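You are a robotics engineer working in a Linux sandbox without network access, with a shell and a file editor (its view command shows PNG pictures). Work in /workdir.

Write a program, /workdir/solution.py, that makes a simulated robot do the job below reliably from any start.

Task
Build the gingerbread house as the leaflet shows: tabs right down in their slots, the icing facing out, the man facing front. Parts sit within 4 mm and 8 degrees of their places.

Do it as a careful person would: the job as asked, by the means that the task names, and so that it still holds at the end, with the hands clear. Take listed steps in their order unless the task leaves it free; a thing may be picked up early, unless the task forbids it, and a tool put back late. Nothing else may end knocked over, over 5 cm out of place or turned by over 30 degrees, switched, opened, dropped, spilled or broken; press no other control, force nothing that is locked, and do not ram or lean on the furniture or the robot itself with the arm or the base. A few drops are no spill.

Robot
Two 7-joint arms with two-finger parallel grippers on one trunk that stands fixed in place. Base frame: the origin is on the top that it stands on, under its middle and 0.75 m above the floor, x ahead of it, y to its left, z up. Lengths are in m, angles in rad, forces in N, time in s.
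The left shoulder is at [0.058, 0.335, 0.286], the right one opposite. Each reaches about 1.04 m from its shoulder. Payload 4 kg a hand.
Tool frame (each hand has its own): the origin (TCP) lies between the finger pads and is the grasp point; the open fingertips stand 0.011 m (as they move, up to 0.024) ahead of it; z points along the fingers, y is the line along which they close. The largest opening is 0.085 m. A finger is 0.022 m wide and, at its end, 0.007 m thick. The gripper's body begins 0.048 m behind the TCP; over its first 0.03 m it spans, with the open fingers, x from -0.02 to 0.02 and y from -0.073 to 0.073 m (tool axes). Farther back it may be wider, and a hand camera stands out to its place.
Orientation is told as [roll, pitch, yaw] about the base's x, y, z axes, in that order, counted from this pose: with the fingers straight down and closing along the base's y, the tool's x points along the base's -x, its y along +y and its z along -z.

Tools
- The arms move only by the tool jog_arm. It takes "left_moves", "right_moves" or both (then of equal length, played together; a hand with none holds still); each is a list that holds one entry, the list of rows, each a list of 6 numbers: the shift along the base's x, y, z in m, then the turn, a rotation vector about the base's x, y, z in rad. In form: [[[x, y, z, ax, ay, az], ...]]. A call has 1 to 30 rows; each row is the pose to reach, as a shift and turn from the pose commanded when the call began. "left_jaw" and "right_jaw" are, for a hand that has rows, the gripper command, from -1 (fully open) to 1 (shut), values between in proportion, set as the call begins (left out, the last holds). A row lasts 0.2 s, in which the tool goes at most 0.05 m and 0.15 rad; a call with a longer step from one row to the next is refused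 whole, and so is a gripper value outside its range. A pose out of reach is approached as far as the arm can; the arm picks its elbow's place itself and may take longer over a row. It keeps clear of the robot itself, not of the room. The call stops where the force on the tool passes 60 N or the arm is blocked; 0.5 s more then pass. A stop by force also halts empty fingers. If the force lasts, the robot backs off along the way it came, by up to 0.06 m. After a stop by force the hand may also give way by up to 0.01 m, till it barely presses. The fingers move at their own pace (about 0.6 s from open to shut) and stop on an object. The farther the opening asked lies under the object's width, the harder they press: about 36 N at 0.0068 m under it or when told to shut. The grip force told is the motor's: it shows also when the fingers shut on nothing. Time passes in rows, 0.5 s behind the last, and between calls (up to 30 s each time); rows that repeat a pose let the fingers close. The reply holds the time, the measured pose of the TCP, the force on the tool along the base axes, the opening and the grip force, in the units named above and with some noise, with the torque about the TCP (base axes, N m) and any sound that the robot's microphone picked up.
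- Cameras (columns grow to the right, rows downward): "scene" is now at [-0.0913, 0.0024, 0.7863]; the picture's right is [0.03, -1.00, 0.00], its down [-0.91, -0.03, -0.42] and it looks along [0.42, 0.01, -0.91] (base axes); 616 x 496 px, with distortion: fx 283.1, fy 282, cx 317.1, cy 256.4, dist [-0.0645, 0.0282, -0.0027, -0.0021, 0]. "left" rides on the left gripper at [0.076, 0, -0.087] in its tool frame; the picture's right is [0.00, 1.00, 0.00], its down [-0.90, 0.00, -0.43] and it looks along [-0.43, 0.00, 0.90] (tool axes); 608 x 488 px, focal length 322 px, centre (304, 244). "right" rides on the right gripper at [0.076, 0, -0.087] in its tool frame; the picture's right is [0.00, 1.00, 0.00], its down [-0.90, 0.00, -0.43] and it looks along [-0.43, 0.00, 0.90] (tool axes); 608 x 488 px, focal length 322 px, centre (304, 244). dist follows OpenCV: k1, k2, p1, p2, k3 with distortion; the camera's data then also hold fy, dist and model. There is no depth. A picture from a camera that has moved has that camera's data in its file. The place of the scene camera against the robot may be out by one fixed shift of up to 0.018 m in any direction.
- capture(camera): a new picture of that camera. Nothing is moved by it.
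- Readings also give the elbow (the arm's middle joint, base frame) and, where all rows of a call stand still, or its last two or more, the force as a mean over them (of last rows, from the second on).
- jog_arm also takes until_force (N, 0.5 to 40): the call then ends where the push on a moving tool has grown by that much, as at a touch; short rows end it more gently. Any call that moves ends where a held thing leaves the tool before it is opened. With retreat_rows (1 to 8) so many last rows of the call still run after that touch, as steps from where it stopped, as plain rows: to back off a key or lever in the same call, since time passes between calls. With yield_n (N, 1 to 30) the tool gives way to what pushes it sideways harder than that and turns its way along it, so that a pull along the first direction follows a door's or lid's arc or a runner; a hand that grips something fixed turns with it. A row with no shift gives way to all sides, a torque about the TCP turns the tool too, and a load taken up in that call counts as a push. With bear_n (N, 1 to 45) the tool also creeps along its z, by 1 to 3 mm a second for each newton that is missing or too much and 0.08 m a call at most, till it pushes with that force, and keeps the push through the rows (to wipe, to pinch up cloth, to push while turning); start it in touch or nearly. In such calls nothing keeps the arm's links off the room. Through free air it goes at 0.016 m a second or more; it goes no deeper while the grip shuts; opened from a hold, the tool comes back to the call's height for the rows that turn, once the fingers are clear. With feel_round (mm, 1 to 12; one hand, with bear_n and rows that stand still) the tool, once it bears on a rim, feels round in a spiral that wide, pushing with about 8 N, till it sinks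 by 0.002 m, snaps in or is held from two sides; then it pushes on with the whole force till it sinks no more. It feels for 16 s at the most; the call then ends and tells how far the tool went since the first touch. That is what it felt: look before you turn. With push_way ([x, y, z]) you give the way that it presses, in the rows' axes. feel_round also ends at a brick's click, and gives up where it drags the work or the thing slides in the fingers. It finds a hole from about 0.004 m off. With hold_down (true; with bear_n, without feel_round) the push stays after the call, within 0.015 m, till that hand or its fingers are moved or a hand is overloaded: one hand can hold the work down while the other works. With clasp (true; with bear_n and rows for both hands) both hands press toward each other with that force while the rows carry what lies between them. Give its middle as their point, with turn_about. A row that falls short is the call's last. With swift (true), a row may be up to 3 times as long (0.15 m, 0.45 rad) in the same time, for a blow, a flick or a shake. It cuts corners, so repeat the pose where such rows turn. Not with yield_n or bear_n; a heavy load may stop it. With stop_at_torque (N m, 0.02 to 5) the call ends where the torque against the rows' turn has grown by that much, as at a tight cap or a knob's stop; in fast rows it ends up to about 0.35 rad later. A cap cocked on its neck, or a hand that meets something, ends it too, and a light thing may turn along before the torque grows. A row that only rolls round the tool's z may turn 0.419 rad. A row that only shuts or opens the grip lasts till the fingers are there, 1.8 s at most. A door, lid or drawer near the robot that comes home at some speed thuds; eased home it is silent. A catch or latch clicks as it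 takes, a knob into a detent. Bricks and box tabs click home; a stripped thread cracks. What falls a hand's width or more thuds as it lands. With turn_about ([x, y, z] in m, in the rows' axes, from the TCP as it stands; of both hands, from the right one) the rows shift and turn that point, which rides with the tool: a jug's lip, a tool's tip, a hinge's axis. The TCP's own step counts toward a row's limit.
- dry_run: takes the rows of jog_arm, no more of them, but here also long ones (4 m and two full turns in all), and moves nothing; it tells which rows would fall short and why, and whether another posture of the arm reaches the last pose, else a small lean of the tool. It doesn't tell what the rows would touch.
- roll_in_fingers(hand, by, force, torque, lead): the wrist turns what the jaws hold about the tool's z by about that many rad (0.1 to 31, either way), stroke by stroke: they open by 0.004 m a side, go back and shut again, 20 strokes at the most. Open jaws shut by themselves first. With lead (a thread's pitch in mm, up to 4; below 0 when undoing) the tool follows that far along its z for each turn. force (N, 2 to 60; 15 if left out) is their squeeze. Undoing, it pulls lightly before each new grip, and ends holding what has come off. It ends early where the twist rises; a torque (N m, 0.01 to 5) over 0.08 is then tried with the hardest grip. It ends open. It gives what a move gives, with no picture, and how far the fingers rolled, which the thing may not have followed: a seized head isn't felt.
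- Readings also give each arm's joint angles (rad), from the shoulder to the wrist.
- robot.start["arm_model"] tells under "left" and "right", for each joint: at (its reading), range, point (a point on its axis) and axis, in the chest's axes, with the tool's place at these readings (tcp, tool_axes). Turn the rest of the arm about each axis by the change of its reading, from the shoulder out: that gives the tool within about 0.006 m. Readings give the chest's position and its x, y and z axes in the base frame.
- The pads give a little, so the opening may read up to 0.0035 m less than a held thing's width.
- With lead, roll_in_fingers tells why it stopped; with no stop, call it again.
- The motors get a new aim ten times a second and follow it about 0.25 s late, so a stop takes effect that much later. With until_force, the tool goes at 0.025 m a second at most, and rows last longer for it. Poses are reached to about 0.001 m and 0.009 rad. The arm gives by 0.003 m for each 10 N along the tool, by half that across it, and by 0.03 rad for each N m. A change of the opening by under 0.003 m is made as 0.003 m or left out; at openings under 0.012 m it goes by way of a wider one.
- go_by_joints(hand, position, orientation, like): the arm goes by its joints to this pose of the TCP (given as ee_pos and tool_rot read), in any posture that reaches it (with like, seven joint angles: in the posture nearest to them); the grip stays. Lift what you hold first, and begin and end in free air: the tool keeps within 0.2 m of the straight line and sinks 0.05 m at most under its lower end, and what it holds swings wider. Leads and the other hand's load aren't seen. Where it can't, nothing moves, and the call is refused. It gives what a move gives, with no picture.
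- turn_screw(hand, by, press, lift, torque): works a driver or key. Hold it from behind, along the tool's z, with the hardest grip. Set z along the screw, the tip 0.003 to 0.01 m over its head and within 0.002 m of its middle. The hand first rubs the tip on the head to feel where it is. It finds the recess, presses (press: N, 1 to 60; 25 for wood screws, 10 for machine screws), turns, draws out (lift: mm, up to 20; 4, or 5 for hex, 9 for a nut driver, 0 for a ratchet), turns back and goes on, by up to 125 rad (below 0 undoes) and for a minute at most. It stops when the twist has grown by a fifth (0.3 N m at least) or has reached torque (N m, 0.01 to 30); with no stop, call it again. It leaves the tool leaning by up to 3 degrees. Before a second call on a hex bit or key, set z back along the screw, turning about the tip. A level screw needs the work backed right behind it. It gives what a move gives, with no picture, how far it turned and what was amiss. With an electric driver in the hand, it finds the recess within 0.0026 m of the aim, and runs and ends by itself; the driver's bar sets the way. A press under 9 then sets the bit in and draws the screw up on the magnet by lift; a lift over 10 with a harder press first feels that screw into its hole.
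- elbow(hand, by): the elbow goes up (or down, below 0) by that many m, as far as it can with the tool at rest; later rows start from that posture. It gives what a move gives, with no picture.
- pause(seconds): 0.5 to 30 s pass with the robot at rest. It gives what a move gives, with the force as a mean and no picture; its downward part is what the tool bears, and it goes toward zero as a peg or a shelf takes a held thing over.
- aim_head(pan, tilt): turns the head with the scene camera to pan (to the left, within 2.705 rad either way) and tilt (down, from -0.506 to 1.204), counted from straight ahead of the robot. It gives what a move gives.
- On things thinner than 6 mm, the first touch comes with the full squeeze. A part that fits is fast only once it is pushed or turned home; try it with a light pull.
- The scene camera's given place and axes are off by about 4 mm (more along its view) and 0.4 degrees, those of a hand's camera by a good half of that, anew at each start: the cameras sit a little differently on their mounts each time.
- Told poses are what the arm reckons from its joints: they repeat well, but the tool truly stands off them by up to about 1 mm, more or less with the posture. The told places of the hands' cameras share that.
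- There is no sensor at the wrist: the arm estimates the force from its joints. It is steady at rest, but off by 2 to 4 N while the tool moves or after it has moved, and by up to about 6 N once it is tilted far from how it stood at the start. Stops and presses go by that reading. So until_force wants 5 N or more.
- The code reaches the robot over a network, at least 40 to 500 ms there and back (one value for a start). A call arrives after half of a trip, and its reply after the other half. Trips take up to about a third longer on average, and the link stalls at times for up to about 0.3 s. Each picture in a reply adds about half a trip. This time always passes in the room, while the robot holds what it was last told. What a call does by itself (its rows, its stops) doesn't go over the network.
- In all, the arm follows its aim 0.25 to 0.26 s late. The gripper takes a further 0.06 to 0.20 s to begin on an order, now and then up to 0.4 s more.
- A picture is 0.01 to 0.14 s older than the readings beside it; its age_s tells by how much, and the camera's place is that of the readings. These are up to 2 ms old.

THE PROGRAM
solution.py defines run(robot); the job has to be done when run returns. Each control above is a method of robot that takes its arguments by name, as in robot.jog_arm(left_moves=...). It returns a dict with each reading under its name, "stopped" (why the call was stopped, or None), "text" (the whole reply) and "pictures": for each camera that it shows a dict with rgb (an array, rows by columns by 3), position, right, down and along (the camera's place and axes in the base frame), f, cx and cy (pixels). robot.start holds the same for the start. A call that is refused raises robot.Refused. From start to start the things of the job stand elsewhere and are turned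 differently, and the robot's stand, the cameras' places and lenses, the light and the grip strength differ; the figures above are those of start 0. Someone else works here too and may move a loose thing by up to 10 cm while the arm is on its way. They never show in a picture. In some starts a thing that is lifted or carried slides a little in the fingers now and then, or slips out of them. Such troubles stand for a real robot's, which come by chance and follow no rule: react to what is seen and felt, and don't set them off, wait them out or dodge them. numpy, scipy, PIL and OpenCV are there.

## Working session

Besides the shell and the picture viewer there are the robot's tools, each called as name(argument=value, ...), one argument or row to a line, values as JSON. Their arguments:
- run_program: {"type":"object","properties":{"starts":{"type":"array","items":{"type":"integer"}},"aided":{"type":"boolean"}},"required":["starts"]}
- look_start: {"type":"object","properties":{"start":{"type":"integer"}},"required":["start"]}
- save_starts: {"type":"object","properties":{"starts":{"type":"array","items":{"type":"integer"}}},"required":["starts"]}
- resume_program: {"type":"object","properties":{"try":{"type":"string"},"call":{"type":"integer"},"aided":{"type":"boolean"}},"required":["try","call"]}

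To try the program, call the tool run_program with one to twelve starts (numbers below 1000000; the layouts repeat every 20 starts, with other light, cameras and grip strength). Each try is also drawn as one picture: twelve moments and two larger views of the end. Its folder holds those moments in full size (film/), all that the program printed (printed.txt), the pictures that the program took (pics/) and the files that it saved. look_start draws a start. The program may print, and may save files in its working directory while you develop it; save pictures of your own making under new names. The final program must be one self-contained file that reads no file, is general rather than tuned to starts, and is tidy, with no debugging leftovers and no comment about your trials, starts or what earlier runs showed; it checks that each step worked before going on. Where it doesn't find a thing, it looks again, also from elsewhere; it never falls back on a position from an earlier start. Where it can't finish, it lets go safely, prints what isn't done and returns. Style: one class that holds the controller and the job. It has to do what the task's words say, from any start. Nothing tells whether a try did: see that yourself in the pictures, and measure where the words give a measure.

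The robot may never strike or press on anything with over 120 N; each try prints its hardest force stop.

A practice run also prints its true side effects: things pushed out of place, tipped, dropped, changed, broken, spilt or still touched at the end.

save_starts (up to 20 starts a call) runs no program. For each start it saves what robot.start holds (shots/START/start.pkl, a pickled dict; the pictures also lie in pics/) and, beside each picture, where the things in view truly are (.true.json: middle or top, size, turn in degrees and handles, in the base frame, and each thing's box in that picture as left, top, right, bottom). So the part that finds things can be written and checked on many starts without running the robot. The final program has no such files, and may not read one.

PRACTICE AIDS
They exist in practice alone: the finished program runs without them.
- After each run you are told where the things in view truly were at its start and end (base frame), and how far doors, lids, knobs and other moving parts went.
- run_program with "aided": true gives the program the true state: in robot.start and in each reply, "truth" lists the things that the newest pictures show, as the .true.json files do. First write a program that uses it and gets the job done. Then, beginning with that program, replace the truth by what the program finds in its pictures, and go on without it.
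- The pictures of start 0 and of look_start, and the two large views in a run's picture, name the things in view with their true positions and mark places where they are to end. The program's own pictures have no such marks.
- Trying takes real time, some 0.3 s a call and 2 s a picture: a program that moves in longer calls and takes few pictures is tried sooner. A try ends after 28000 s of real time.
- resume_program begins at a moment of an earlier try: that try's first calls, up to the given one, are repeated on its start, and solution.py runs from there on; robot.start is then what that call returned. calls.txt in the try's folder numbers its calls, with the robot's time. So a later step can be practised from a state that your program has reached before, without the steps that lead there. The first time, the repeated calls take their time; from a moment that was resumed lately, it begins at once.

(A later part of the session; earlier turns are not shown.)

```bash
cd /workdir && ls && wc -l src/*.py && grep -n "" runs/023_start172/detail.txt | tail -n 90 | cut -c1-260
```

```text
__pycache__
build.py
dev
m0.png
m1.png
m2.png
pics
runs
shots
solution.py
src
start0
tab.py
  570 src/a_vision.py
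  960 src/b_job.py
  110 src/z_debug.py
 1640 total
502:SEATED lollipop [ 0.06 -0.12  0.27 -0.11  0.13 -0.1 ]
503:282 517.8 jog 6 l [-110.6   29.7   71.7] F [0.8, -1.1, -2.0] w 0.0128 0.1 
504:283 519.0 jog 1 l [-110.6   29.7   71.7] F [0.8, -1.1, -2.0] w 0.0235 0.0 
505:284 520.9 jog 5 l [-134.5   30.1  127. ] F [1.4, 1.1, -2.1] w 0.0235 0.2 
506:  fit 231 [98, 99] ground m 0.72/400 moved [ 0.09 -0.    0.12  0.    0.08  0.  ] at [  0.09   0.12  -6.   -90.     0.06  -0.06]
507:  fit 232 [98, 99] lollipop m 0.81/119 moved [ 0.02  0.01 -0.47  0.14  0.59  0.  ] off [ 0.02  0.01 -0.47  0.14  0.59  0.  ]
508:  fit 233 [98, 99] lollipop m 0.82/120 moved [ 0.32 -0.29 -0.4  -3.69 -3.3   0.03] off [-0.02  0.04 -0.42  0.2   0.59  0.05]
509:  fit 234 [98, 99] lollipop m 0.76/112 moved [ 0.45  0.   -0.4   0.15 -4.9   0.07] off [-0.02  0.   -0.43  0.16  0.6   0.07]
510:  fit 235 [98, 99] lollipop m 0.82/121 moved [ 0.33  0.3  -0.41  4.   -3.3  -0.03] off [-0.01 -0.03 -0.43  0.11  0.58 -0.05]
511:  fit 236 [98, 99] lollipop m 0.34/51 moved [ 0.   -0.14  0.3  -1.72  0.61  0.02] off [ 0.   -0.54  0.34 -7.22  0.61 -0.01]
512:  fit 237 [98, 99] lollipop m 0.82/120 moved [-0.27  0.31 -0.44  4.    4.37  0.07] off [ 0.07 -0.03 -0.45  0.11  0.49  0.05]
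513:  fit 238 [98, 99] lollipop m 0.31/46 moved [-0.05  0.01  0.08  0.16  2.4  -0.07] off [ 0.37  0.01  0.1   0.16 -3.1  -0.06]
514:  fit 239 [98, 99] lollipop m 0.75/110 moved [-0.19 -0.3  -0.47 -3.67  3.88  0.14] off [ 0.15  0.04 -0.48  0.21 -0.01  0.15]
515:  fit 240 [98, 99] lollipop m 0.82/121 moved [ 0.03 -0.42 -0.4  -5.28  0.54  0.02] off [ 0.03  0.05 -0.42  0.22  0.53  0.05]
516:INSPECT lollipop 0.6 0.6 m 0.81/119
517:===== man call 286
518:plan man [-0.   -3.64 58.12  9.42 -9.42 89.64] gaps [17.95 10.29]
519:287 526.7 jog 13 r [-260.3 -499.5  249.7] F [0.1, 1.1, -1.5] w 0.0853 0.1  jL [ 1.8  0.7  0.9  1.7 -0.1  1.  -1.8] jR [-0.1  0.6  0.4  1.2 -0.2  1.4 -0.5]
520:288 531.0 jog 17 l [-194.4 -165.2   99.5] F [0.0, 1.0, -2.5] w 0.0536 0.1  jL [ 1.   1.1  0.2  0.6 -0.2  1.6 -0.1] jR [-0.1  0.6  0.4  1.2 -0.2  1.4 -0.5]
521:  fit 241 [100] man m 0.68/104 moved [ 0.22  0.24  0.03  0.24 -0.24  0.03] at [-194.71 -149.67  -12.35    0.49   -0.01    0.21]
522:  fit 242 [100] man m 0.66/102 moved [ 0.25  0.16  0.03  0.17 -0.27 -0.07] at [-194.68 -149.75  -12.35    0.42   -0.04    0.11]
523:plan man [-0.   -3.64 58.12  9.42 -9.42 89.64] gaps [17.66 10.29]
524:290 534.8 jog 8 lU [-194.9 -154.    45.1] F [-1.2, -0.1, -1.4] w 0.0536 0.0 
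525:291 536.8 jog 2 l [-194.7 -153.9   45. ] F [-1.1, -0.1, -1.5] w 0.0428 0.1 stopped in row 2 (left hand): the held thing left the tool; the commanded pose is now the 
526:292 538.1 jog 1 l [-194.7 -153.9   45.1] F [-1.0, -0.1, -1.5] w 0.0477 0.0 
527:293 539.5 jog 2 l [-194.7 -153.9   45.1] F [-1.1, -0.1, -1.5] w 0.0416 0.1 
528:294 540.8 jog 1 l [-194.7 -153.9   45.1] F [-1.1, -0.2, -1.5] w 0.0477 0.0 
529:295 542.3 jog 2 l [-194.8 -154.    45.2] F [-1.1, -0.2, -1.4] w 0.0412 1.3 
530:296 543.7 jog 1 l [-194.8 -154.    45.1] F [-1.1, -0.2, -1.5] w 0.0473 0.0 
531:297 545.1 jog 2 l [-194.9 -153.9   45.1] F [-1.1, -0.2, -1.4] w 0.0412 1.3 
532:298 546.4 jog 1 l [-194.9 -153.9   45.1] F [-1.0, -0.2, -1.5] w 0.0473 0.0 
533:299 547.9 jog 2 l [-194.8 -154.    45.2] F [-1.1, -0.1, -1.4] w 0.0407 1.6 
534:GRIP man left 42.8/0.1 41.6/0.1 41.2/1.3 41.2/1.3 40.7/1.6
535:300 549.3 jog 3 l [-194.9 -153.6   65.7] F [-1.3, -0.3, -2.7] w 0.0407 1.8 
536:301 554.0 jog 19 l [-194.   -77.3  102.7] F [1.2, 1.6, -2.9] w 0.0407 1.8  jL [ 1.2  0.8 -0.   1.3  0.2  1.1  1.1] jR [ 0.1  0.9  0.2  1.  -0.4  1.9 -0.6]
537:  cams 243 g 0.67 [ 0.12 -0.12 -0.03  0.   -0.    0.02] [ 0.35 -1.36 -0.57  0.12  0.01  0.03]
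538:  fit 244 [101, 102] man m 0.51/110 moved [-0.56 -0.42 -0.34 -0.23  1.08  1.06] at [-190.73  -76.75   44.79    0.74    1.18  -88.97]
539:  fit 245 [101, 102] man m 0.54/117 moved [-0.3  -0.18 -0.55  0.38 -0.21  0.59] at [-190.49  -77.01   44.58    0.21   -0.3   -89.44]
540:  fit 246 [101, 102] man m 0.24/48 moved [-0.69  0.29 -1.57 -1.25  1.71  0.26] at [-198.62  -76.64   48.18   -1.14    4.06  -89.76]
541:  fit 247 [101, 102] man m 0.53/114 moved [-0.26  8.09 -4.94  2.13 -0.25  1.04] at [-190.94  -77.06   44.53   -0.01   -0.13  -88.99]
542:304 560.0 jog 18 l [-35.8 -81.8  70.3] F [1.2, 0.3, -1.8] w 0.0407 2.6  jL [ 0.9  0.9  0.3  1.3 -0.2  1.3  0.2] jR [ 0.2  0.9  0.2  0.9 -0.6  1.8 -0.9]
543:  rows 3 92 278
544:  cams 248 g 0.71 [-0.25  0.18  0.32 -0.04 -0.01  0.06] [ 0.25  0.1   0.32 -0.02  0.02  0.03]
545:  fit 249 [103, 104] man m 0.45/101 moved [ 0.45  0.63 -0.14  0.52 -0.17  0.04] off [ 1.08  0.79 21.    0.5  -0.22  0.1 ]
546:307 563.4 jog 7 lU [-37.  -82.2  48.7] F [-0.1, 1.0, 0.9] w 0.0407 1.6 
547:  cams 250 g 0.68 [ 0.05  0.21  0.22 -0.03  0.01  0.01] [ 0.29 -0.27  0.27  0.01  0.02  0.03]
548:  fit 251 [105, 106] man m 0.10/16 moved [0.72 1.64 0.91 1.3  0.04 0.04] off [0.35 1.33 0.33 1.51 0.09 0.14]
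549:  fit 252 [105, 106] man m 0.27/40 moved [-0.58  3.    3.18  3.43  0.87 -0.01] off [-0.95  2.68  2.6   3.63  0.92  0.09]
550:  fit 253 [105, 106] man m 0.08/11 moved [ 0.29  0.1   0.25  0.31 -0.12  0.16] off [ 0.38 26.1   0.39 14.51 -0.35  0.46]
551:  fit 254 [105, 106] man m 0.15/22 moved [-1.97 -0.05  0.97  0.18  1.74  0.18] off [-1.88 25.77  1.05 14.37  1.5   0.71]
552:310 566.3 jog 3 l [-37.1 -82.5  70.9] F [0.8, 0.3, -3.6] w 0.0407 1.4 
553:311 571.5 jog 21 l [-193.5  -76.6   99.6] F [3.2, 0.0, -0.7] w 0.0407 1.1  jL [ 1.1  0.7 -0.   1.4  0.2  1.   1.1] jR [ 0.1  0.9  0.2  1.  -0.4  1.9 -0.6]
554:  cams 255 g 0.65 [ 0.3  -0.08 -0.1  -0.01  0.01  0.03] [ 0.88  0.36  0.27 -0.03  0.04  0.06]
555:  fit 256 [107, 108] man m 0.22/48 moved [-0.14 -0.99  3.83  1.32  0.15  0.12] at [-191.3   -77.65   48.3     1.15   -0.97  -90.03]
556:  fit 257 [107, 108] man m 0.31/60 moved [-0.16 -1.38  4.45 -1.16  0.55 -0.38] at [-191.69  -77.64   48.92   -0.48    1.28  -90.53]
557:  fit 258 [107, 108] man m 0.50/107 moved [ 0.06  2.96  0.36  2.42 -0.7   0.61] at [-195.45  -77.49   51.23   -9.37    8.74  -89.59]
558:  fit 259 [107, 108] man m 0.56/120 moved [ 0.22  4.02  1.04  4.95 -1.56 -0.2 ] at [-194.25  -77.67   51.64   -8.17    6.01  -90.42]
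559:314 577.5 jog 18 l [-35.6 -84.5  60.8] F [1.1, 1.0, -2.3] w 0.0407 1.3  jL [ 0.9  1.   0.3  1.1 -0.2  1.4  0.2] jR [ 0.2  0.9  0.2  0.9 -0.6  1.8 -0.9]
560:  rows 0 118 118
561:  cams 260 g 0.72 [ 0.17  0.17  0.32 -0.03  0.01  0.03] [ 0.24 -0.05  0.29 -0.01  0.01  0.01]
562:  fit 261 [109, 110] man m 0.37/61 moved [ 0.1   0.27 -0.15 -0.05 -0.12 -0.06] off [ 0.29  0.79 21.81  0.05 -0.27 -0.11]
563:317 580.9 jog 7 lU [-36.  -85.2  38. ] F [2.0, -1.5, -1.9] w 0.0407 0.9 
564:  cams 262 g 0.65 [ 0.08  0.04  0.16 -0.04  0.    0.06] [ 0.11 -0.08  0.22 -0.01  0.01  0.02]
565:  fit 263 [111, 112] man m 0.37/51 moved [-0.08  1.25 -0.98 -1.27  0.5  -0.3 ] off [-0.01  1.4  -1.79 -1.21  0.25 -0.44]
566:  fit 264 [111, 112] man m 0.36/50 moved [-0.06  0.9  -0.94 -1.35  0.56 -0.08] off [ 0.01  1.04 -1.74 -1.29  0.3  -0.22]
567:  fit 265 [111, 112] man m 0.22/27 moved [-0.14 -0.89 -0.16  0.08 -0.21  0.08] off [  0.15   8.2  -12.95  -9.86  -0.33  -0.1 ]
568:  fit 266 [111, 112] man m 0.20/24 moved [-0.08  0.35 -0.38 -1.59  0.29 -0.06] off [  0.22   9.38 -13.38 -11.54   0.15  -0.28]
569:320 583.6 jog 3 l [-35.1 -85.2  59.9] F [0.6, -0.2, -1.4] w 0.0407 1.4 
570:321 588.5 jog 22 l [-120.5  -81.4  191.1] F [0.4, -0.7, -1.7] w 0.0407 1.3  left hand out of reach, approached as far as the arm can: row 11 (row 11: the arm would meet the other arm; short by 0.009 m and 0.087 rad) jL [ 0.7  0.8 -0.8  1.1  0.6  1.6  0.3] 
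571:!!! man: a move through free air did not arrive
572:322 589.7 jog 13 l [-120.4  -81.4  191.1] F [0.3, -0.6, -1.7] w 0.0407 1.3  left hand out of reach, approached as far as the arm can: row 2 (row 2: the arm would meet the other arm; short by 0.011 m and 0.105 rad) jL [ 0.7  0.8 -0.8  1.1  0.6  1.6  0.3] jR
573:!!! man: a move through free air did not arrive
574:323 591.0 jog 13 l [-120.4  -81.4  191.1] F [0.3, -0.7, -1.7] w 0.0407 0.9  left hand out of reach, approached as far as the arm can: row 2 (row 2: the arm would meet the other arm; short by 0.011 m and 0.105 rad) jL [ 0.7  0.8 -0.8  1.1  0.6  1.6  0.3] jR
575:!!! man: a move through free air did not arrive
576:324 592.2 jog 13 l [-120.4  -81.4  191.1] F [0.4, -0.7, -1.7] w 0.0407 0.8  left hand out of reach, approached as far as the arm can: row 2 (row 2: the arm would meet the other arm; short by 0.011 m and 0.105 rad) jL [ 0.7  0.8 -0.8  1.1  0.6  1.6  0.3] jR
577:!!! man: a move through free air did not arrive
578:325 593.5 jog 13 l [-120.4  -81.4  191.1] F [0.4, -0.7, -1.7] w 0.0407 1.1  left hand out of reach, approached as far as the arm can: row 2 (row 2: the arm would meet the other arm; short by 0.011 m and 0.105 rad) jL [ 0.7  0.8 -0.8  1.1  0.6  1.6  0.3] jR
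579:!!! man: a move through free air did not arrive
580:326 594.8 jog 13 l [-120.4  -81.4  191.1] F [0.4, -0.7, -1.7] w 0.0407 1.0  left hand out of reach, approached as far as the arm can: row 2 (row 2: the arm would meet the other arm; short by 0.011 m and 0.105 rad) jL [ 0.7  0.8 -0.8  1.1  0.6  1.6  0.3] jR
581:!!! man: a move through free air did not arrive
582:327 596.1 jog 13 l [-120.4  -81.4  191.1] F [0.3, -0.6, -1.6] w 0.0407 1.5  left hand out of reach, approached as far as the arm can: row 2 (row 2: the arm would meet the other arm; short by 0.011 m and 0.105 rad) jL [ 0.7  0.8 -0.8  1.1  0.6  1.6  0.3] jR
583:!!! man: a move through free air did not arrive
584:328 597.5 jog 13 l [-120.4  -81.4  191.1] F [0.3, -0.7, -1.7] w 0.0407 1.3  left hand out of reach, approached as far as the arm can: row 2 (row 2: the arm would meet the other arm; short by 0.011 m and 0.105 rad) jL [ 0.7  0.8 -0.8  1.1  0.6  1.6  0.3] jR
585:!!! man: a move through free air did not arrive
586:329 598.7 jog 13 l [-120.4  -81.4  191.1] F [0.4, -0.7, -1.6] w 0.0407 1.2  left hand out of reach, approached as far as the arm can: row 2 (row 2: the arm would meet the other arm; short by 0.011 m and 0.105 rad) jL [ 0.7  0.8 -0.8  1.1  0.6  1.6  0.3] jR
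587:!!! man: a move through free air did not arrive
588:330 601.8 jog 10 r [-259.8 -499.8  249.9] F [-0.6, 0.8, -1.0] w 0.0853 0.1  jL [ 0.7  0.8 -0.8  1.1  0.6  1.6  0.3] jR [-0.1  0.6  0.4  1.2 -0.2  1.4 -0.5]
589:331 605.3 jog 11 l [-184.1 -146.5  186.6] F [2.4, 0.0, -2.8] w 0.0407 0.9  left hand out of reach, approached as far as the arm can: row 8 (row 8: joint 6 at its end (1 is at the shoulder); short by 0.017 m and 0.122 rad) jL [ 1.   1.2 -0.1  0.2  0.   2.  
590:!!! a move through free air did not arrive
591:!!! Not done: man, fir, fir
```

```bash
cd /workdir && sed -n 1,420p src/b_job.py
```

```text
# ---------------------------------------------------------------- the arms

HANDS = ("left", "right")
OTHER = {"left": "right", "right": "left"}
SHOULDERS = {"left": np.array([0.058, 0.335, 0.286]), "right": np.array([0.058, -0.335, 0.286])}
WRIST = np.array([0, 0, -0.31])
PINCH = pose((0, 0, 0.0175))


def posture(hand, tool):
    """A tool pose as its lean from straight down, its heading, its wrist's twist and its reach."""
    axis = np.cross(-Z, tool[:3, 2])
    lean = unit(axis) * np.arctan2(np.linalg.norm(axis), -tool[2, 2])
    ahead = -(pose(turn=-lean) @ tool)[:3, 0]
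    arm = apply(tool, WRIST) - SHOULDERS[hand]
    bearing = np.arctan2(arm[1], arm[0])
    twist = (np.arctan2(ahead[1], ahead[0]) - bearing) % (2 * np.pi) - np.pi
    return Record(lean=lean, heading=bearing + twist + np.pi, twist=twist, reach=np.linalg.norm(arm))


def strain(hand, tool):
    """How awkward a tool pose is for the arm: under 1 it is easy, over 10 it is out of reach."""
    arm = posture(hand, tool)
    return (100 * max(arm.reach - 0.69, 0) + 1000 * max(arm.reach - 0.72, 0.29 - arm.reach, 0)
            + 0.1 * abs(arm.twist) + 20 * max(abs(arm.twist) - 2.6, 0))


def crowding(gap):
    return 0.15 * max(12 - gap / MM, 0) + 2 * max(3 - gap / MM, 0)


def route(hand, *stops, pace=0.045):
    """One tool pose a row through the stops, turning the way that keeps the wrist in its range."""
    rows = []
    for start, end in zip(stops, stops[1:]):
        a, b = posture(hand, start), posture(hand, end)
        angle = np.linalg.norm(b.lean - a.lean + (b.heading - a.heading) * Z)
        count = int(max(np.linalg.norm(end[:3, 3] - start[:3, 3]) / pace, angle / 0.125)) + 1
        for k in np.arange(1, count + 1) / count:
            rows.append(pose(start[:3, 3] * (1 - k) + end[:3, 3] * k, a.lean * (1 - k) + b.lean * k)
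                        @ pose(turn=(a.heading * (1 - k) + b.heading * k) * Z) @ DOWN)
    return rows


def raised(frame, height):
    return pose(height * Z) @ frame


def drawn_back(tool, length):
    return tool @ pose(-length * Z)


def aimed(eye, target, roll=0):
    """The tool pose whose camera stands at the eye and looks at the target, fingers uppermost."""
    along = unit(target - eye)
    down = unit(Z - along * along[2])
    camera = pose(eye)
    camera[:3, :3] = np.array([np.cross(down, along), down, along]).T
    return camera @ turned(Z, roll) @ inverse(MOUNT)


# ---------------------------------------------------------------- the leaflet
# The site's frame starts at the middle of the ground's top: x to the right, y to the back, z up.

TAB = 9.0
BOARD, BACK = -12.4 * MM, 0.135
LEAFLET = pose((0, 0.165, BOARD)) @ turned(X, -35)
LYING = turned(X, -90)


def place(x, y, z=-TAB, yaw=0):
    return pose(np.array([x, y, z]) * MM) @ turned(Z, yaw)


def roof_place(side):
    return place(side * 61.7, 22, 54.7 - TAB, side * 90) @ turned(X, -40) @ pose(-3.5 * MM * Y)


STEPS = [
    ("window gable", place(0, 72, yaw=180)), ("door gable", place(0, -28)),
    ("wall", place(-51, 22, yaw=-90)), ("wall", place(51, 22, yaw=90)),
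    ("roof", roof_place(1)), ("roof", roof_place(-1)),
    ("candy stick", place(0, 22, 115 - TAB, 90)),
    ("lollipop", place(103, 30, -10)), ("lollipop", place(-103, 30, -10)),
    ("man", place(-36, -78)), ("fir", place(-92, -68)), ("fir", place(92, -68)),
]


def hold(x, z, width, across=0, under=0.92, firm=3.0):
    """Where the pads pinch a part, its width there, how far under it they close, a firm squeeze."""
    return Record(frame=place(x, 0, z, across), width=width * MM, under=under * MM, firm=firm,
                  edgewise=across != 0)


def edge_hold(x, z, width, across, shared=True):
    """A hold on a lying part's edges; a shared one leaves room for the other hand's usual hold."""
    return Record(frame=place(x, 0, z) @ turned(Y, across), width=width * MM, under=1.2 * MM,
                  firm=2.5 if width < 55 else 5, edgewise=True, shared=shared)


HOLDS = {
    "door gable": hold(0, 103, 8), "window gable": hold(0, 103, 8), "wall": hold(0, 51, 8),
    "roof": hold(8, 65, 7, firm=3.5), "fir": hold(0, 61, 8, firm=2.5),
    "man": hold(0, 41, 43.2, across=90, firm=2), "lollipop": hold(0, 65, 10, firm=2),
    "candy stick": hold(0, 10, 16, under=2.3),
}
IN_ITS_HOLE = hold(0, 65, 10, under=0.8, firm=1)
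GABLE_EDGES = [edge_hold(0, -2.5, 59.2, 90), edge_hold(0, 125.5, 26, 90, shared=False)]
EDGE_HOLDS = {
    "door gable": GABLE_EDGES, "window gable": GABLE_EDGES,
    "wall": [edge_hold(x, 35.4, 51.6, 0) for x in (-41, 41)]
    + [edge_hold(x, 30.6, 61.2, 0, shared=False) for x in (-15, 0, 15)],
    "roof": [edge_hold(x, 37.3, 73, 0, shared=abs(x) > 30) for x in (-55, -40, -20, 0, 20, 52)],
    "fir": [edge_hold(0, 5, 22.6, 90), edge_hold(0, 19, 50.6, 90), edge_hold(0, 41, 39, 90, shared=False)],
    "man": [edge_hold(0, 12, 34, 90), edge_hold(0, 44.5, 43, 90, shared=False),
            edge_hold(0, 63.5, 22.6, 90, shared=False)],
    "lollipop": [edge_hold(0, 59.8, 26.6, across, shared=across == 90) for across in (90, 45, 135)],
    "candy stick": [],
}
HOLDERS = {"door gable": (84, 10), "window gable": (84, 10), "roof": (174, 10), "wall": (74, 10),
           "fir": (42, 10), "man": (42, 10), "lollipop": (26, 16)}
TWO_FACED = ("fir", "lollipop", "candy stick")
DISC, RIM = 59.8 * MM * Z, 4.5 * MM * Z

# How far a fit may move a part: three shifts, then three turns.
STANDING = np.array([4 * MM, 4 * MM, 0.2 * MM, 1 * DEG, 1 * DEG, 3 * DEG])
SLIDING = np.array([3 * MM, 0.4 * MM, 3 * MM, 0.4 * DEG, 3 * DEG, 0.4 * DEG])
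GLIDING = np.array([3 * MM, 0.1 * MM, 3 * MM, 1e-4, 2 * DEG, 1e-4])
LEANING = np.array([0.3 * MM, 0.3 * MM, 1 * MM, 3 * DEG, 3 * DEG, 4 * DEG])
FREE = np.repeat((3 * MM, 3 * DEG), 3)
STEADY = (1e-5, 1e-5)


class HouseBuilder:
    """Drives the two arms and works through the leaflet."""

    def __init__(self, robot):
        self.robot, self.kit = robot, kit()
        self.tool, self.opening, self.squeeze = {}, {}, {}
        self.mounts = {hand: np.eye(4) for hand in HANDS}
        self.held = dict.fromkeys(HANDS)
        self.ground, self.site, self.stop = None, None, ""
        self.parts, self.holders = [], []
        self.read(robot.start)
        self.aim = dict(self.tool)

    # ------------------------------------------------------------ moving

    def read(self, reply):
        for hand, part in self.held.items():
            turn = Rotation.from_euler("xyz", reply[hand + "_tool_rot"]).as_rotvec()
            self.tool[hand] = pose(reply[hand + "_ee_pos"], turn) @ DOWN
            self.opening[hand] = reply[hand + "_gripper_width"]
            self.squeeze[hand] = reply[hand + "_grasp_force"]
            if part:
                part.pose = self.tool[hand] @ part.seat
        return reply

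    def move(self, paths, opening=None, **terms):
        """Plays each hand's tool poses, one a row; the opening is the first hand's. Returns whether they arrived."""
        count = max(map(len, paths.values()))
        for first in range(0, count, 30):
            order, ends = dict(terms), {}
            for hand, path in paths.items():
                some = (path + [path[-1]] * count)[first:min(first + 30, count)]
                order[hand + "_moves"], ends[hand] = [self.rows(hand, some)], some[-1]
            if opening is not None:
                order[next(iter(paths)) + "_jaw"] = float(max(1 - 2 * opening / FULL_OPENING, -1))
            reply = self.read(self.robot.jog_arm(**order))
            self.stop = reply["stopped"] or ""
            arrived = not self.stop and "out of reach" not in reply["text"]
            for hand, end in ends.items():
                miss = inverse(end) @ self.tool[hand]
                share = 0.3 if arrived else 1
                self.aim[hand] = end @ pose(share * miss[:3, 3], share * rotvec(miss))
            if not arrived:
                return False
        return True

    def rows(self, hand, path):
        rows, last = [], np.zeros(3)
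        for target in path:
            turn = rotvec(target @ inverse(self.aim[hand]))
            other_way = turn - unit(turn) * 2 * np.pi
            last = min(turn, other_way, key=lambda t: np.linalg.norm(t - last))
            rows.append(np.r_[target[:3, 3] - self.aim[hand][:3, 3], last].tolist())
        return rows

    def way(self, hand, *stops, pace=0.045):
        return route(hand, self.aim[hand], *stops, pace=pace)

    def travel(self, paths, opening=None):
        """A move through free air, which has to arrive."""
        if self.move(paths, opening):
            return
        for hand, part in self.held.items():
            if part and (self.squeeze[hand] < 0.3 or f"({hand} hand): the held thing left" in self.stop):
                part.pose = None
                self.release(hand, self.opening[hand] + 0.012, 0.04)
                raise RuntimeError("it has slipped out of the fingers")
        raise RuntimeError("a move through free air did not arrive")

    def go(self, hand, *stops, pace=0.045, opening=None):
        self.travel({hand: self.way(hand, *stops, pace=pace)}, opening)

    def set_fingers(self, hand, opening, rows=1):
        self.move({hand: [self.aim[hand]] * rows}, opening)

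    def feel_down(self, hand, target):
        """Moves the fingers on to a pose till they touch something. Returns how far short they stopped."""
        near = drawn_back(target, 0.028)
        self.move({hand: self.way(hand, near, pace=0.02) + route(hand, near, target, pace=0.005)}, until_force=6)
        return (inverse(self.tool[hand]) @ target)[2, 3]

    def swing(self, hand, target, like):
        angles = Rotation.from_matrix((target @ DOWN)[:3, :3]).as_euler("xyz")
        self.read(self.robot.go_by_joints(hand=hand, position=target[:3, 3].tolist(),
                                          orientation=angles.tolist(), like=like))
        self.aim[hand] = self.tool[hand]

    def at(self, x, y, z):
        return apply(self.site, (x, y, z))

    def upright(self, x, y, z, heading, lean=0):
        """The tool over a point of the site, its camera looking along a heading, leaning to the right."""
        return self.site @ pose((x, y, z), lean * DEG * Y) @ turned(Z, heading) @ DOWN

    def watcher_to(self, part, target):
        """The right hand's way to where its camera watches a part at a pose from the front."""
        x, y, z = apply(inverse(self.site) @ target, part.shape.middle)
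        close = part.name == "lollipop"
        for limit in np.arange(0.1 if close else 0.02, -0.07, -0.02):
            back, height = (y - 0.23, 0.17) if close else (min(y - 0.28, -0.22), 0.22)
            eye = self.at(np.clip(x, -0.1, limit), back, height)
            tool = aimed(eye, self.at(x, y, z * 0.6 + (0 if close else 0.04)), roll=8)
            if posture("right", tool).reach < 0.715:
                break
        return self.way("right", tool)

    def parking(self, hand):
        return self.upright(0.38, 0.12, 0.3, 90) if hand == "left" else self.upright(-0.26, -0.5, 0.25, 80)

    def over(self, start, end, but):
        """The height of the tallest thing, but one, near the straight way between two points."""
        line = np.linspace(start[:2], end[:2], 30)
        top = self.site[2, 3]
        for thing in self.things(but):
            points = apply(thing.pose, skeleton(thing.shape))
            if np.linalg.norm(points[:, None, :2] - line, axis=-1).min() < 0.1:
                top = max(top, points[:, 2].max())
        return top

    def across(self, hand, target):
        """A hand's way up, over whatever stands between, and down to a pose."""
        tool, part = self.aim[hand], self.held[hand]
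        load = apply(part.seat, skeleton(part.shape)) if part else [fingertip(0) * Z]
        hanging = max(end[2, 3] - apply(end, load)[:, 2].min() for end in (tool, target))
        height = self.over(tool[:3, 3], target[:3, 3], part) + hanging + 0.02
        up, down = (raised(end, max(height - end[2, 3], 0)) for end in (tool, target))
        return self.way(hand, up, down, target)

    def park(self, hand):
        if not self.held[hand] and not np.allclose(self.aim[hand], self.parking(hand), atol=0.03):
            self.travel({hand: self.across(hand, self.parking(hand))}, FULL_OPENING)

    def set_out(self, hand, target, opening=None):
        """Sends a hand to a pose, once the other one, if it is empty, is out of its way."""
        self.park(OTHER[hand])
        self.travel({hand: self.across(hand, target)}, opening)

    # ------------------------------------------------------------ seeing

    def things(self, but=None):
        known = [self.ground] + self.holders + self.parts
        return [thing for thing in known if thing and thing.pose is not None and thing is not but]

    def look(self, camera):
        """A camera's view. A right hand that offers a part stands behind it, and so is not masked."""
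        picture = self.robot.capture(camera=camera)["pictures"][camera]
        hand = camera if camera in HANDS else None
        tools = {camera: self.tool[camera]} if camera == "left" and self.held["right"] else self.tool
        return make_view(picture, hand, tools, self.opening, self.mounts.get(hand))

    def find_ground(self):
        """Finds the ground with the head's camera, then closely with the left hand's."""
        shape = self.kit["ground"]
        self.travel({hand: self.way(hand, raised(tool, max(0.3 - tool[2, 3], 0))) for hand, tool in self.tool.items()})
        anywhere = lattice(grid(np.arange(0.1, 0.9, 0.012), span(0.6, 0.012), (0.018,)),
                           [turned(Z, yaw) @ LYING for yaw in range(0, 180, 9)])
        for pan, tilt in ((0, 1.1), (0.5, 1.0), (-0.5, 1.0), (0, 0.9)):
            self.read(self.robot.aim_head(pan=pan, tilt=tilt))
            views = [self.look("scene")]
            poses = promising(views, shape, anywhere, 0.7)
            if len(poses) == 0:
                continue
            guess = poses[likeness(views, shape, poses).argmax()]
            x, y, _ = guess[:3, 3] - SHOULDERS["left"]
            bearing = float(np.arctan2(y, x))
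            self.swing("left", pose(guess[:3, 3] + 0.24 * Z, (bearing + np.pi) * Z) @ DOWN,
                       [-bearing, 0.3, 0, 1.5, 0, 1.3, 0])
            views = [self.look("left")]
            for reach, yaws in ((0.06, np.ravel(span(9, 4.5) + [[0], [90]])), (0.015, span(5, 1))):
                poses = lattice(guess[:3, 3] + grid(span(reach, reach / 10), span(reach, reach / 10), (0,)),
                                [turned(Z, yaw) @ pose(turn=rotvec(guess)) for yaw in yaws])
                guess = poses[likeness(views, shape, poses).argmax()]
            found = []
            for flip in (0, 180):
                ground = Record(name="ground", shape=shape, pose=guess @ turned(Y, flip))
                fit(views, [ground], [(ground, ground.pose, np.array([5, 2, 5, 5, 30, 5]) * 1e-3)], reach=8)
                found.append(ground)
            self.ground = max(found, key=lambda ground: ground.match)
            if self.ground.match > 0.5:
                self.site = self.ground.pose @ inverse(LYING) @ pose(6 * MM * Z)
                return views
        raise RuntimeError("the ground was not found")

    def follow_ground(self, views):
        """The ground lies loose: keeps track of it and of the places and parts on it."""
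        before = self.ground.pose
        fit([Record(**vars(view)) for view in views], self.things(), [(self.ground, before, GLIDING)])
        change = self.ground.pose @ inverse(before)
        self.site = change @ self.site
        for part in self.parts:
            if part.end is not None:
                part.end = change @ part.end
            if part.done:
                part.pose = change @ part.pose

    def tour(self):
        """Views of the board from all sides, by both hands."""
        views = []
        for left in ((-0.07, 0.05, 0.2, 90, -25), (0.11, 0.04, 0.2, 90, 30), (0.27, -0.06, 0.17, 70, -15)):
            self.set_out("left", self.upright(*left), FULL_OPENING)
            views.append(self.look("left"))
        for left, eye, target in (((0.10, -0.01, 0.2, 10), (-0.04, -0.34, 0.25), (0.18, -0.02, 0.06)),
                                  ((0.0, 0.04, 0.24, 90), (0.0, -0.3, 0.22), (0.0, 0.0, 0.05)),
                                  ((-0.10, 0.02, 0.22, 170), (-0.14, -0.36, 0.27), (-0.17, -0.04, 0.05))):
            self.travel({"left": self.across("left", self.upright(*left)),
                         "right": self.way("right", aimed(self.at(*eye), self.at(*target), roll=8))})
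            views += [self.look(hand) for hand in HANDS]
        return views

    def survey(self):
        """Finds the ground, sets both hand cameras right on it, and finds the parts."""
        views = self.find_ground()
        self.swing("right", self.parking("right"), [0.3, 0.5, 0, 1.2, 0, 1.4, -0.7])
        views += self.tour()
        spread = np.array([3 * MM, 2 * MM, 3 * MM, 1e-3, 0.02, 1e-3])
        for reach in (12, 9, 6, 4):
            for view in views:
                view.camera = view.tool @ self.mounts[view.hand] @ MOUNT
            fit(views, [self.ground], [(self.ground, self.ground.pose, spread)], mounts=self.mounts, reach=reach)
        self.site = self.ground.pose @ inverse(LYING) @ pose(6 * MM * Z)
        for name in HOLDS:
            for _ in range([step for step, _ in STEPS].count(name)):
                part = Record(name=name, shape=self.kit[name], hold=HOLDS[name], pose=None, goal=None,
                              end=None, grip=None, tried=[], done=False)
                self.parts.append(part)
                if self.search(views, part) and name in HOLDERS:
                    width, height = HOLDERS[name]
                    block = plate(oblong(0, height / 2, width, height), thickness=24)
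                    self.holders.append(Record(name="holder", shape=block, pose=part.pose))
                part.origin = part.pose

    def search(self, views, part):
        """Looks in the views for a part that stands on the board (the stick lies)."""
        shape, lying = part.shape, part.name == "candy stick"
        part.pose = None
        spots = grid(span(0.5, 0.004), np.arange(-0.26, 0.15, 0.004), (BOARD + 0.4 * MM,))
        if lying:
            spots = promising(views, Record(ink=RED, probes=shape.probes[20:50], middle=shape.middle),
                              self.site @ lattice(spots, [np.eye(4)]), 0.15)
            spots = apply(inverse(self.site), spots[:, :3, 3])
        poses = self.site @ lattice(spots, [turned(Z, yaw) for yaw in (range(0, 180, 6) if lying else (0, 90))])
        for other in self.things():
            if other.name != "holder":
                middles = apply(inverse(other.pose), poses[:, :3] @ np.r_[shape.middle, 1])
                poses = poses[distance_to(other.shape, middles) > 0.007]
        poses = promising(views, shape, poses, 0.5 if lying else 0.6)
        if part.name not in TWO_FACED:
            poses = np.concatenate([poses, poses @ turned(Z, 180)])
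        scores = likeness(views, shape, poses, slant=0 if lying else 0.3)
        if len(poses) == 0 or scores.max() < (0.095 if lying else 0.13):
            return False
        part.pose = poses[scores.argmax()]
        fit(views, self.things(), [(part, part.pose, STANDING)], wobble=STEADY, reach=4)
        return True

    def hunt(self, views, part):
        """Looks for a part that may be anywhere on the board; once without the leaflet's misleading pictures."""
        found = []
        for some in ([short_of(view, *apply(self.site @ LEAFLET, (-X, X))) for view in views], views):
            self.pin_down(some, part, self.likely_poses(some, part), 10 * MM)
            if part.pose is not None and apply(inverse(self.site) @ part.pose, part.shape.middle)[1] < BACK:
                found.append(part.pose)
        part.pose = None
        if found:
            self.best_fit(views, part, found, None, FREE * 1e-3, (5,), wobble=STEADY)

    def likely_poses(self, views, part):
        """The poses in which a part would best match the views, for each way it may lie, lean or stand."""
        shape = part.shape
        fresh = [unexplained(view, self.things(part), shape.ink) for view in views]
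        speck = Record(ink=shape.ink, middle=0 * Z, probes=table(grid(*[span(0.006, 0.012)] * 3), 0 * Z, 0 * Z, shape.ink))
        spots = grid(span(0.5, 0.007), np.arange(-0.26, BACK, 0.007), (BOARD,))
        spots[(np.abs(spots[:, :2]) < self.ground.shape.high[::2]).all(1), 2] = 0
        seeds = [place @ turned(Z, yaw) for place in (part.origin, part.end) if place is not None
                 for yaw in (0, 45, 90, 135)]
        for tilt, spin in [(-90, 0), (90, 0), *product(span(66, 22), (0, 90, 180, 270))]:
            stance = turned(X, tilt) @ turned(Y, spin) @ pose(-shape.middle)
            lift = 4 * MM - apply(stance, np.insert(shape.outline, 1, 0, axis=1))[:, 2].min()
            places = promising(views, speck, self.site @ lattice(spots + lift * Z, [np.eye(4)]), 0.4)
            poses = (places[:, None] @ [turned(Z, yaw) @ stance for yaw in range(0, 360, 12)]).reshape(-1, 4, 4)
            for count, keep in ((12, 3000), (150, 1 if spin or tilt % 90 else 8)):
                poses = poses[np.argsort(-likeness(fresh, sketch(shape, count), poses, slant=0))[:keep]]
            seeds += list(poses)
        return seeds
```

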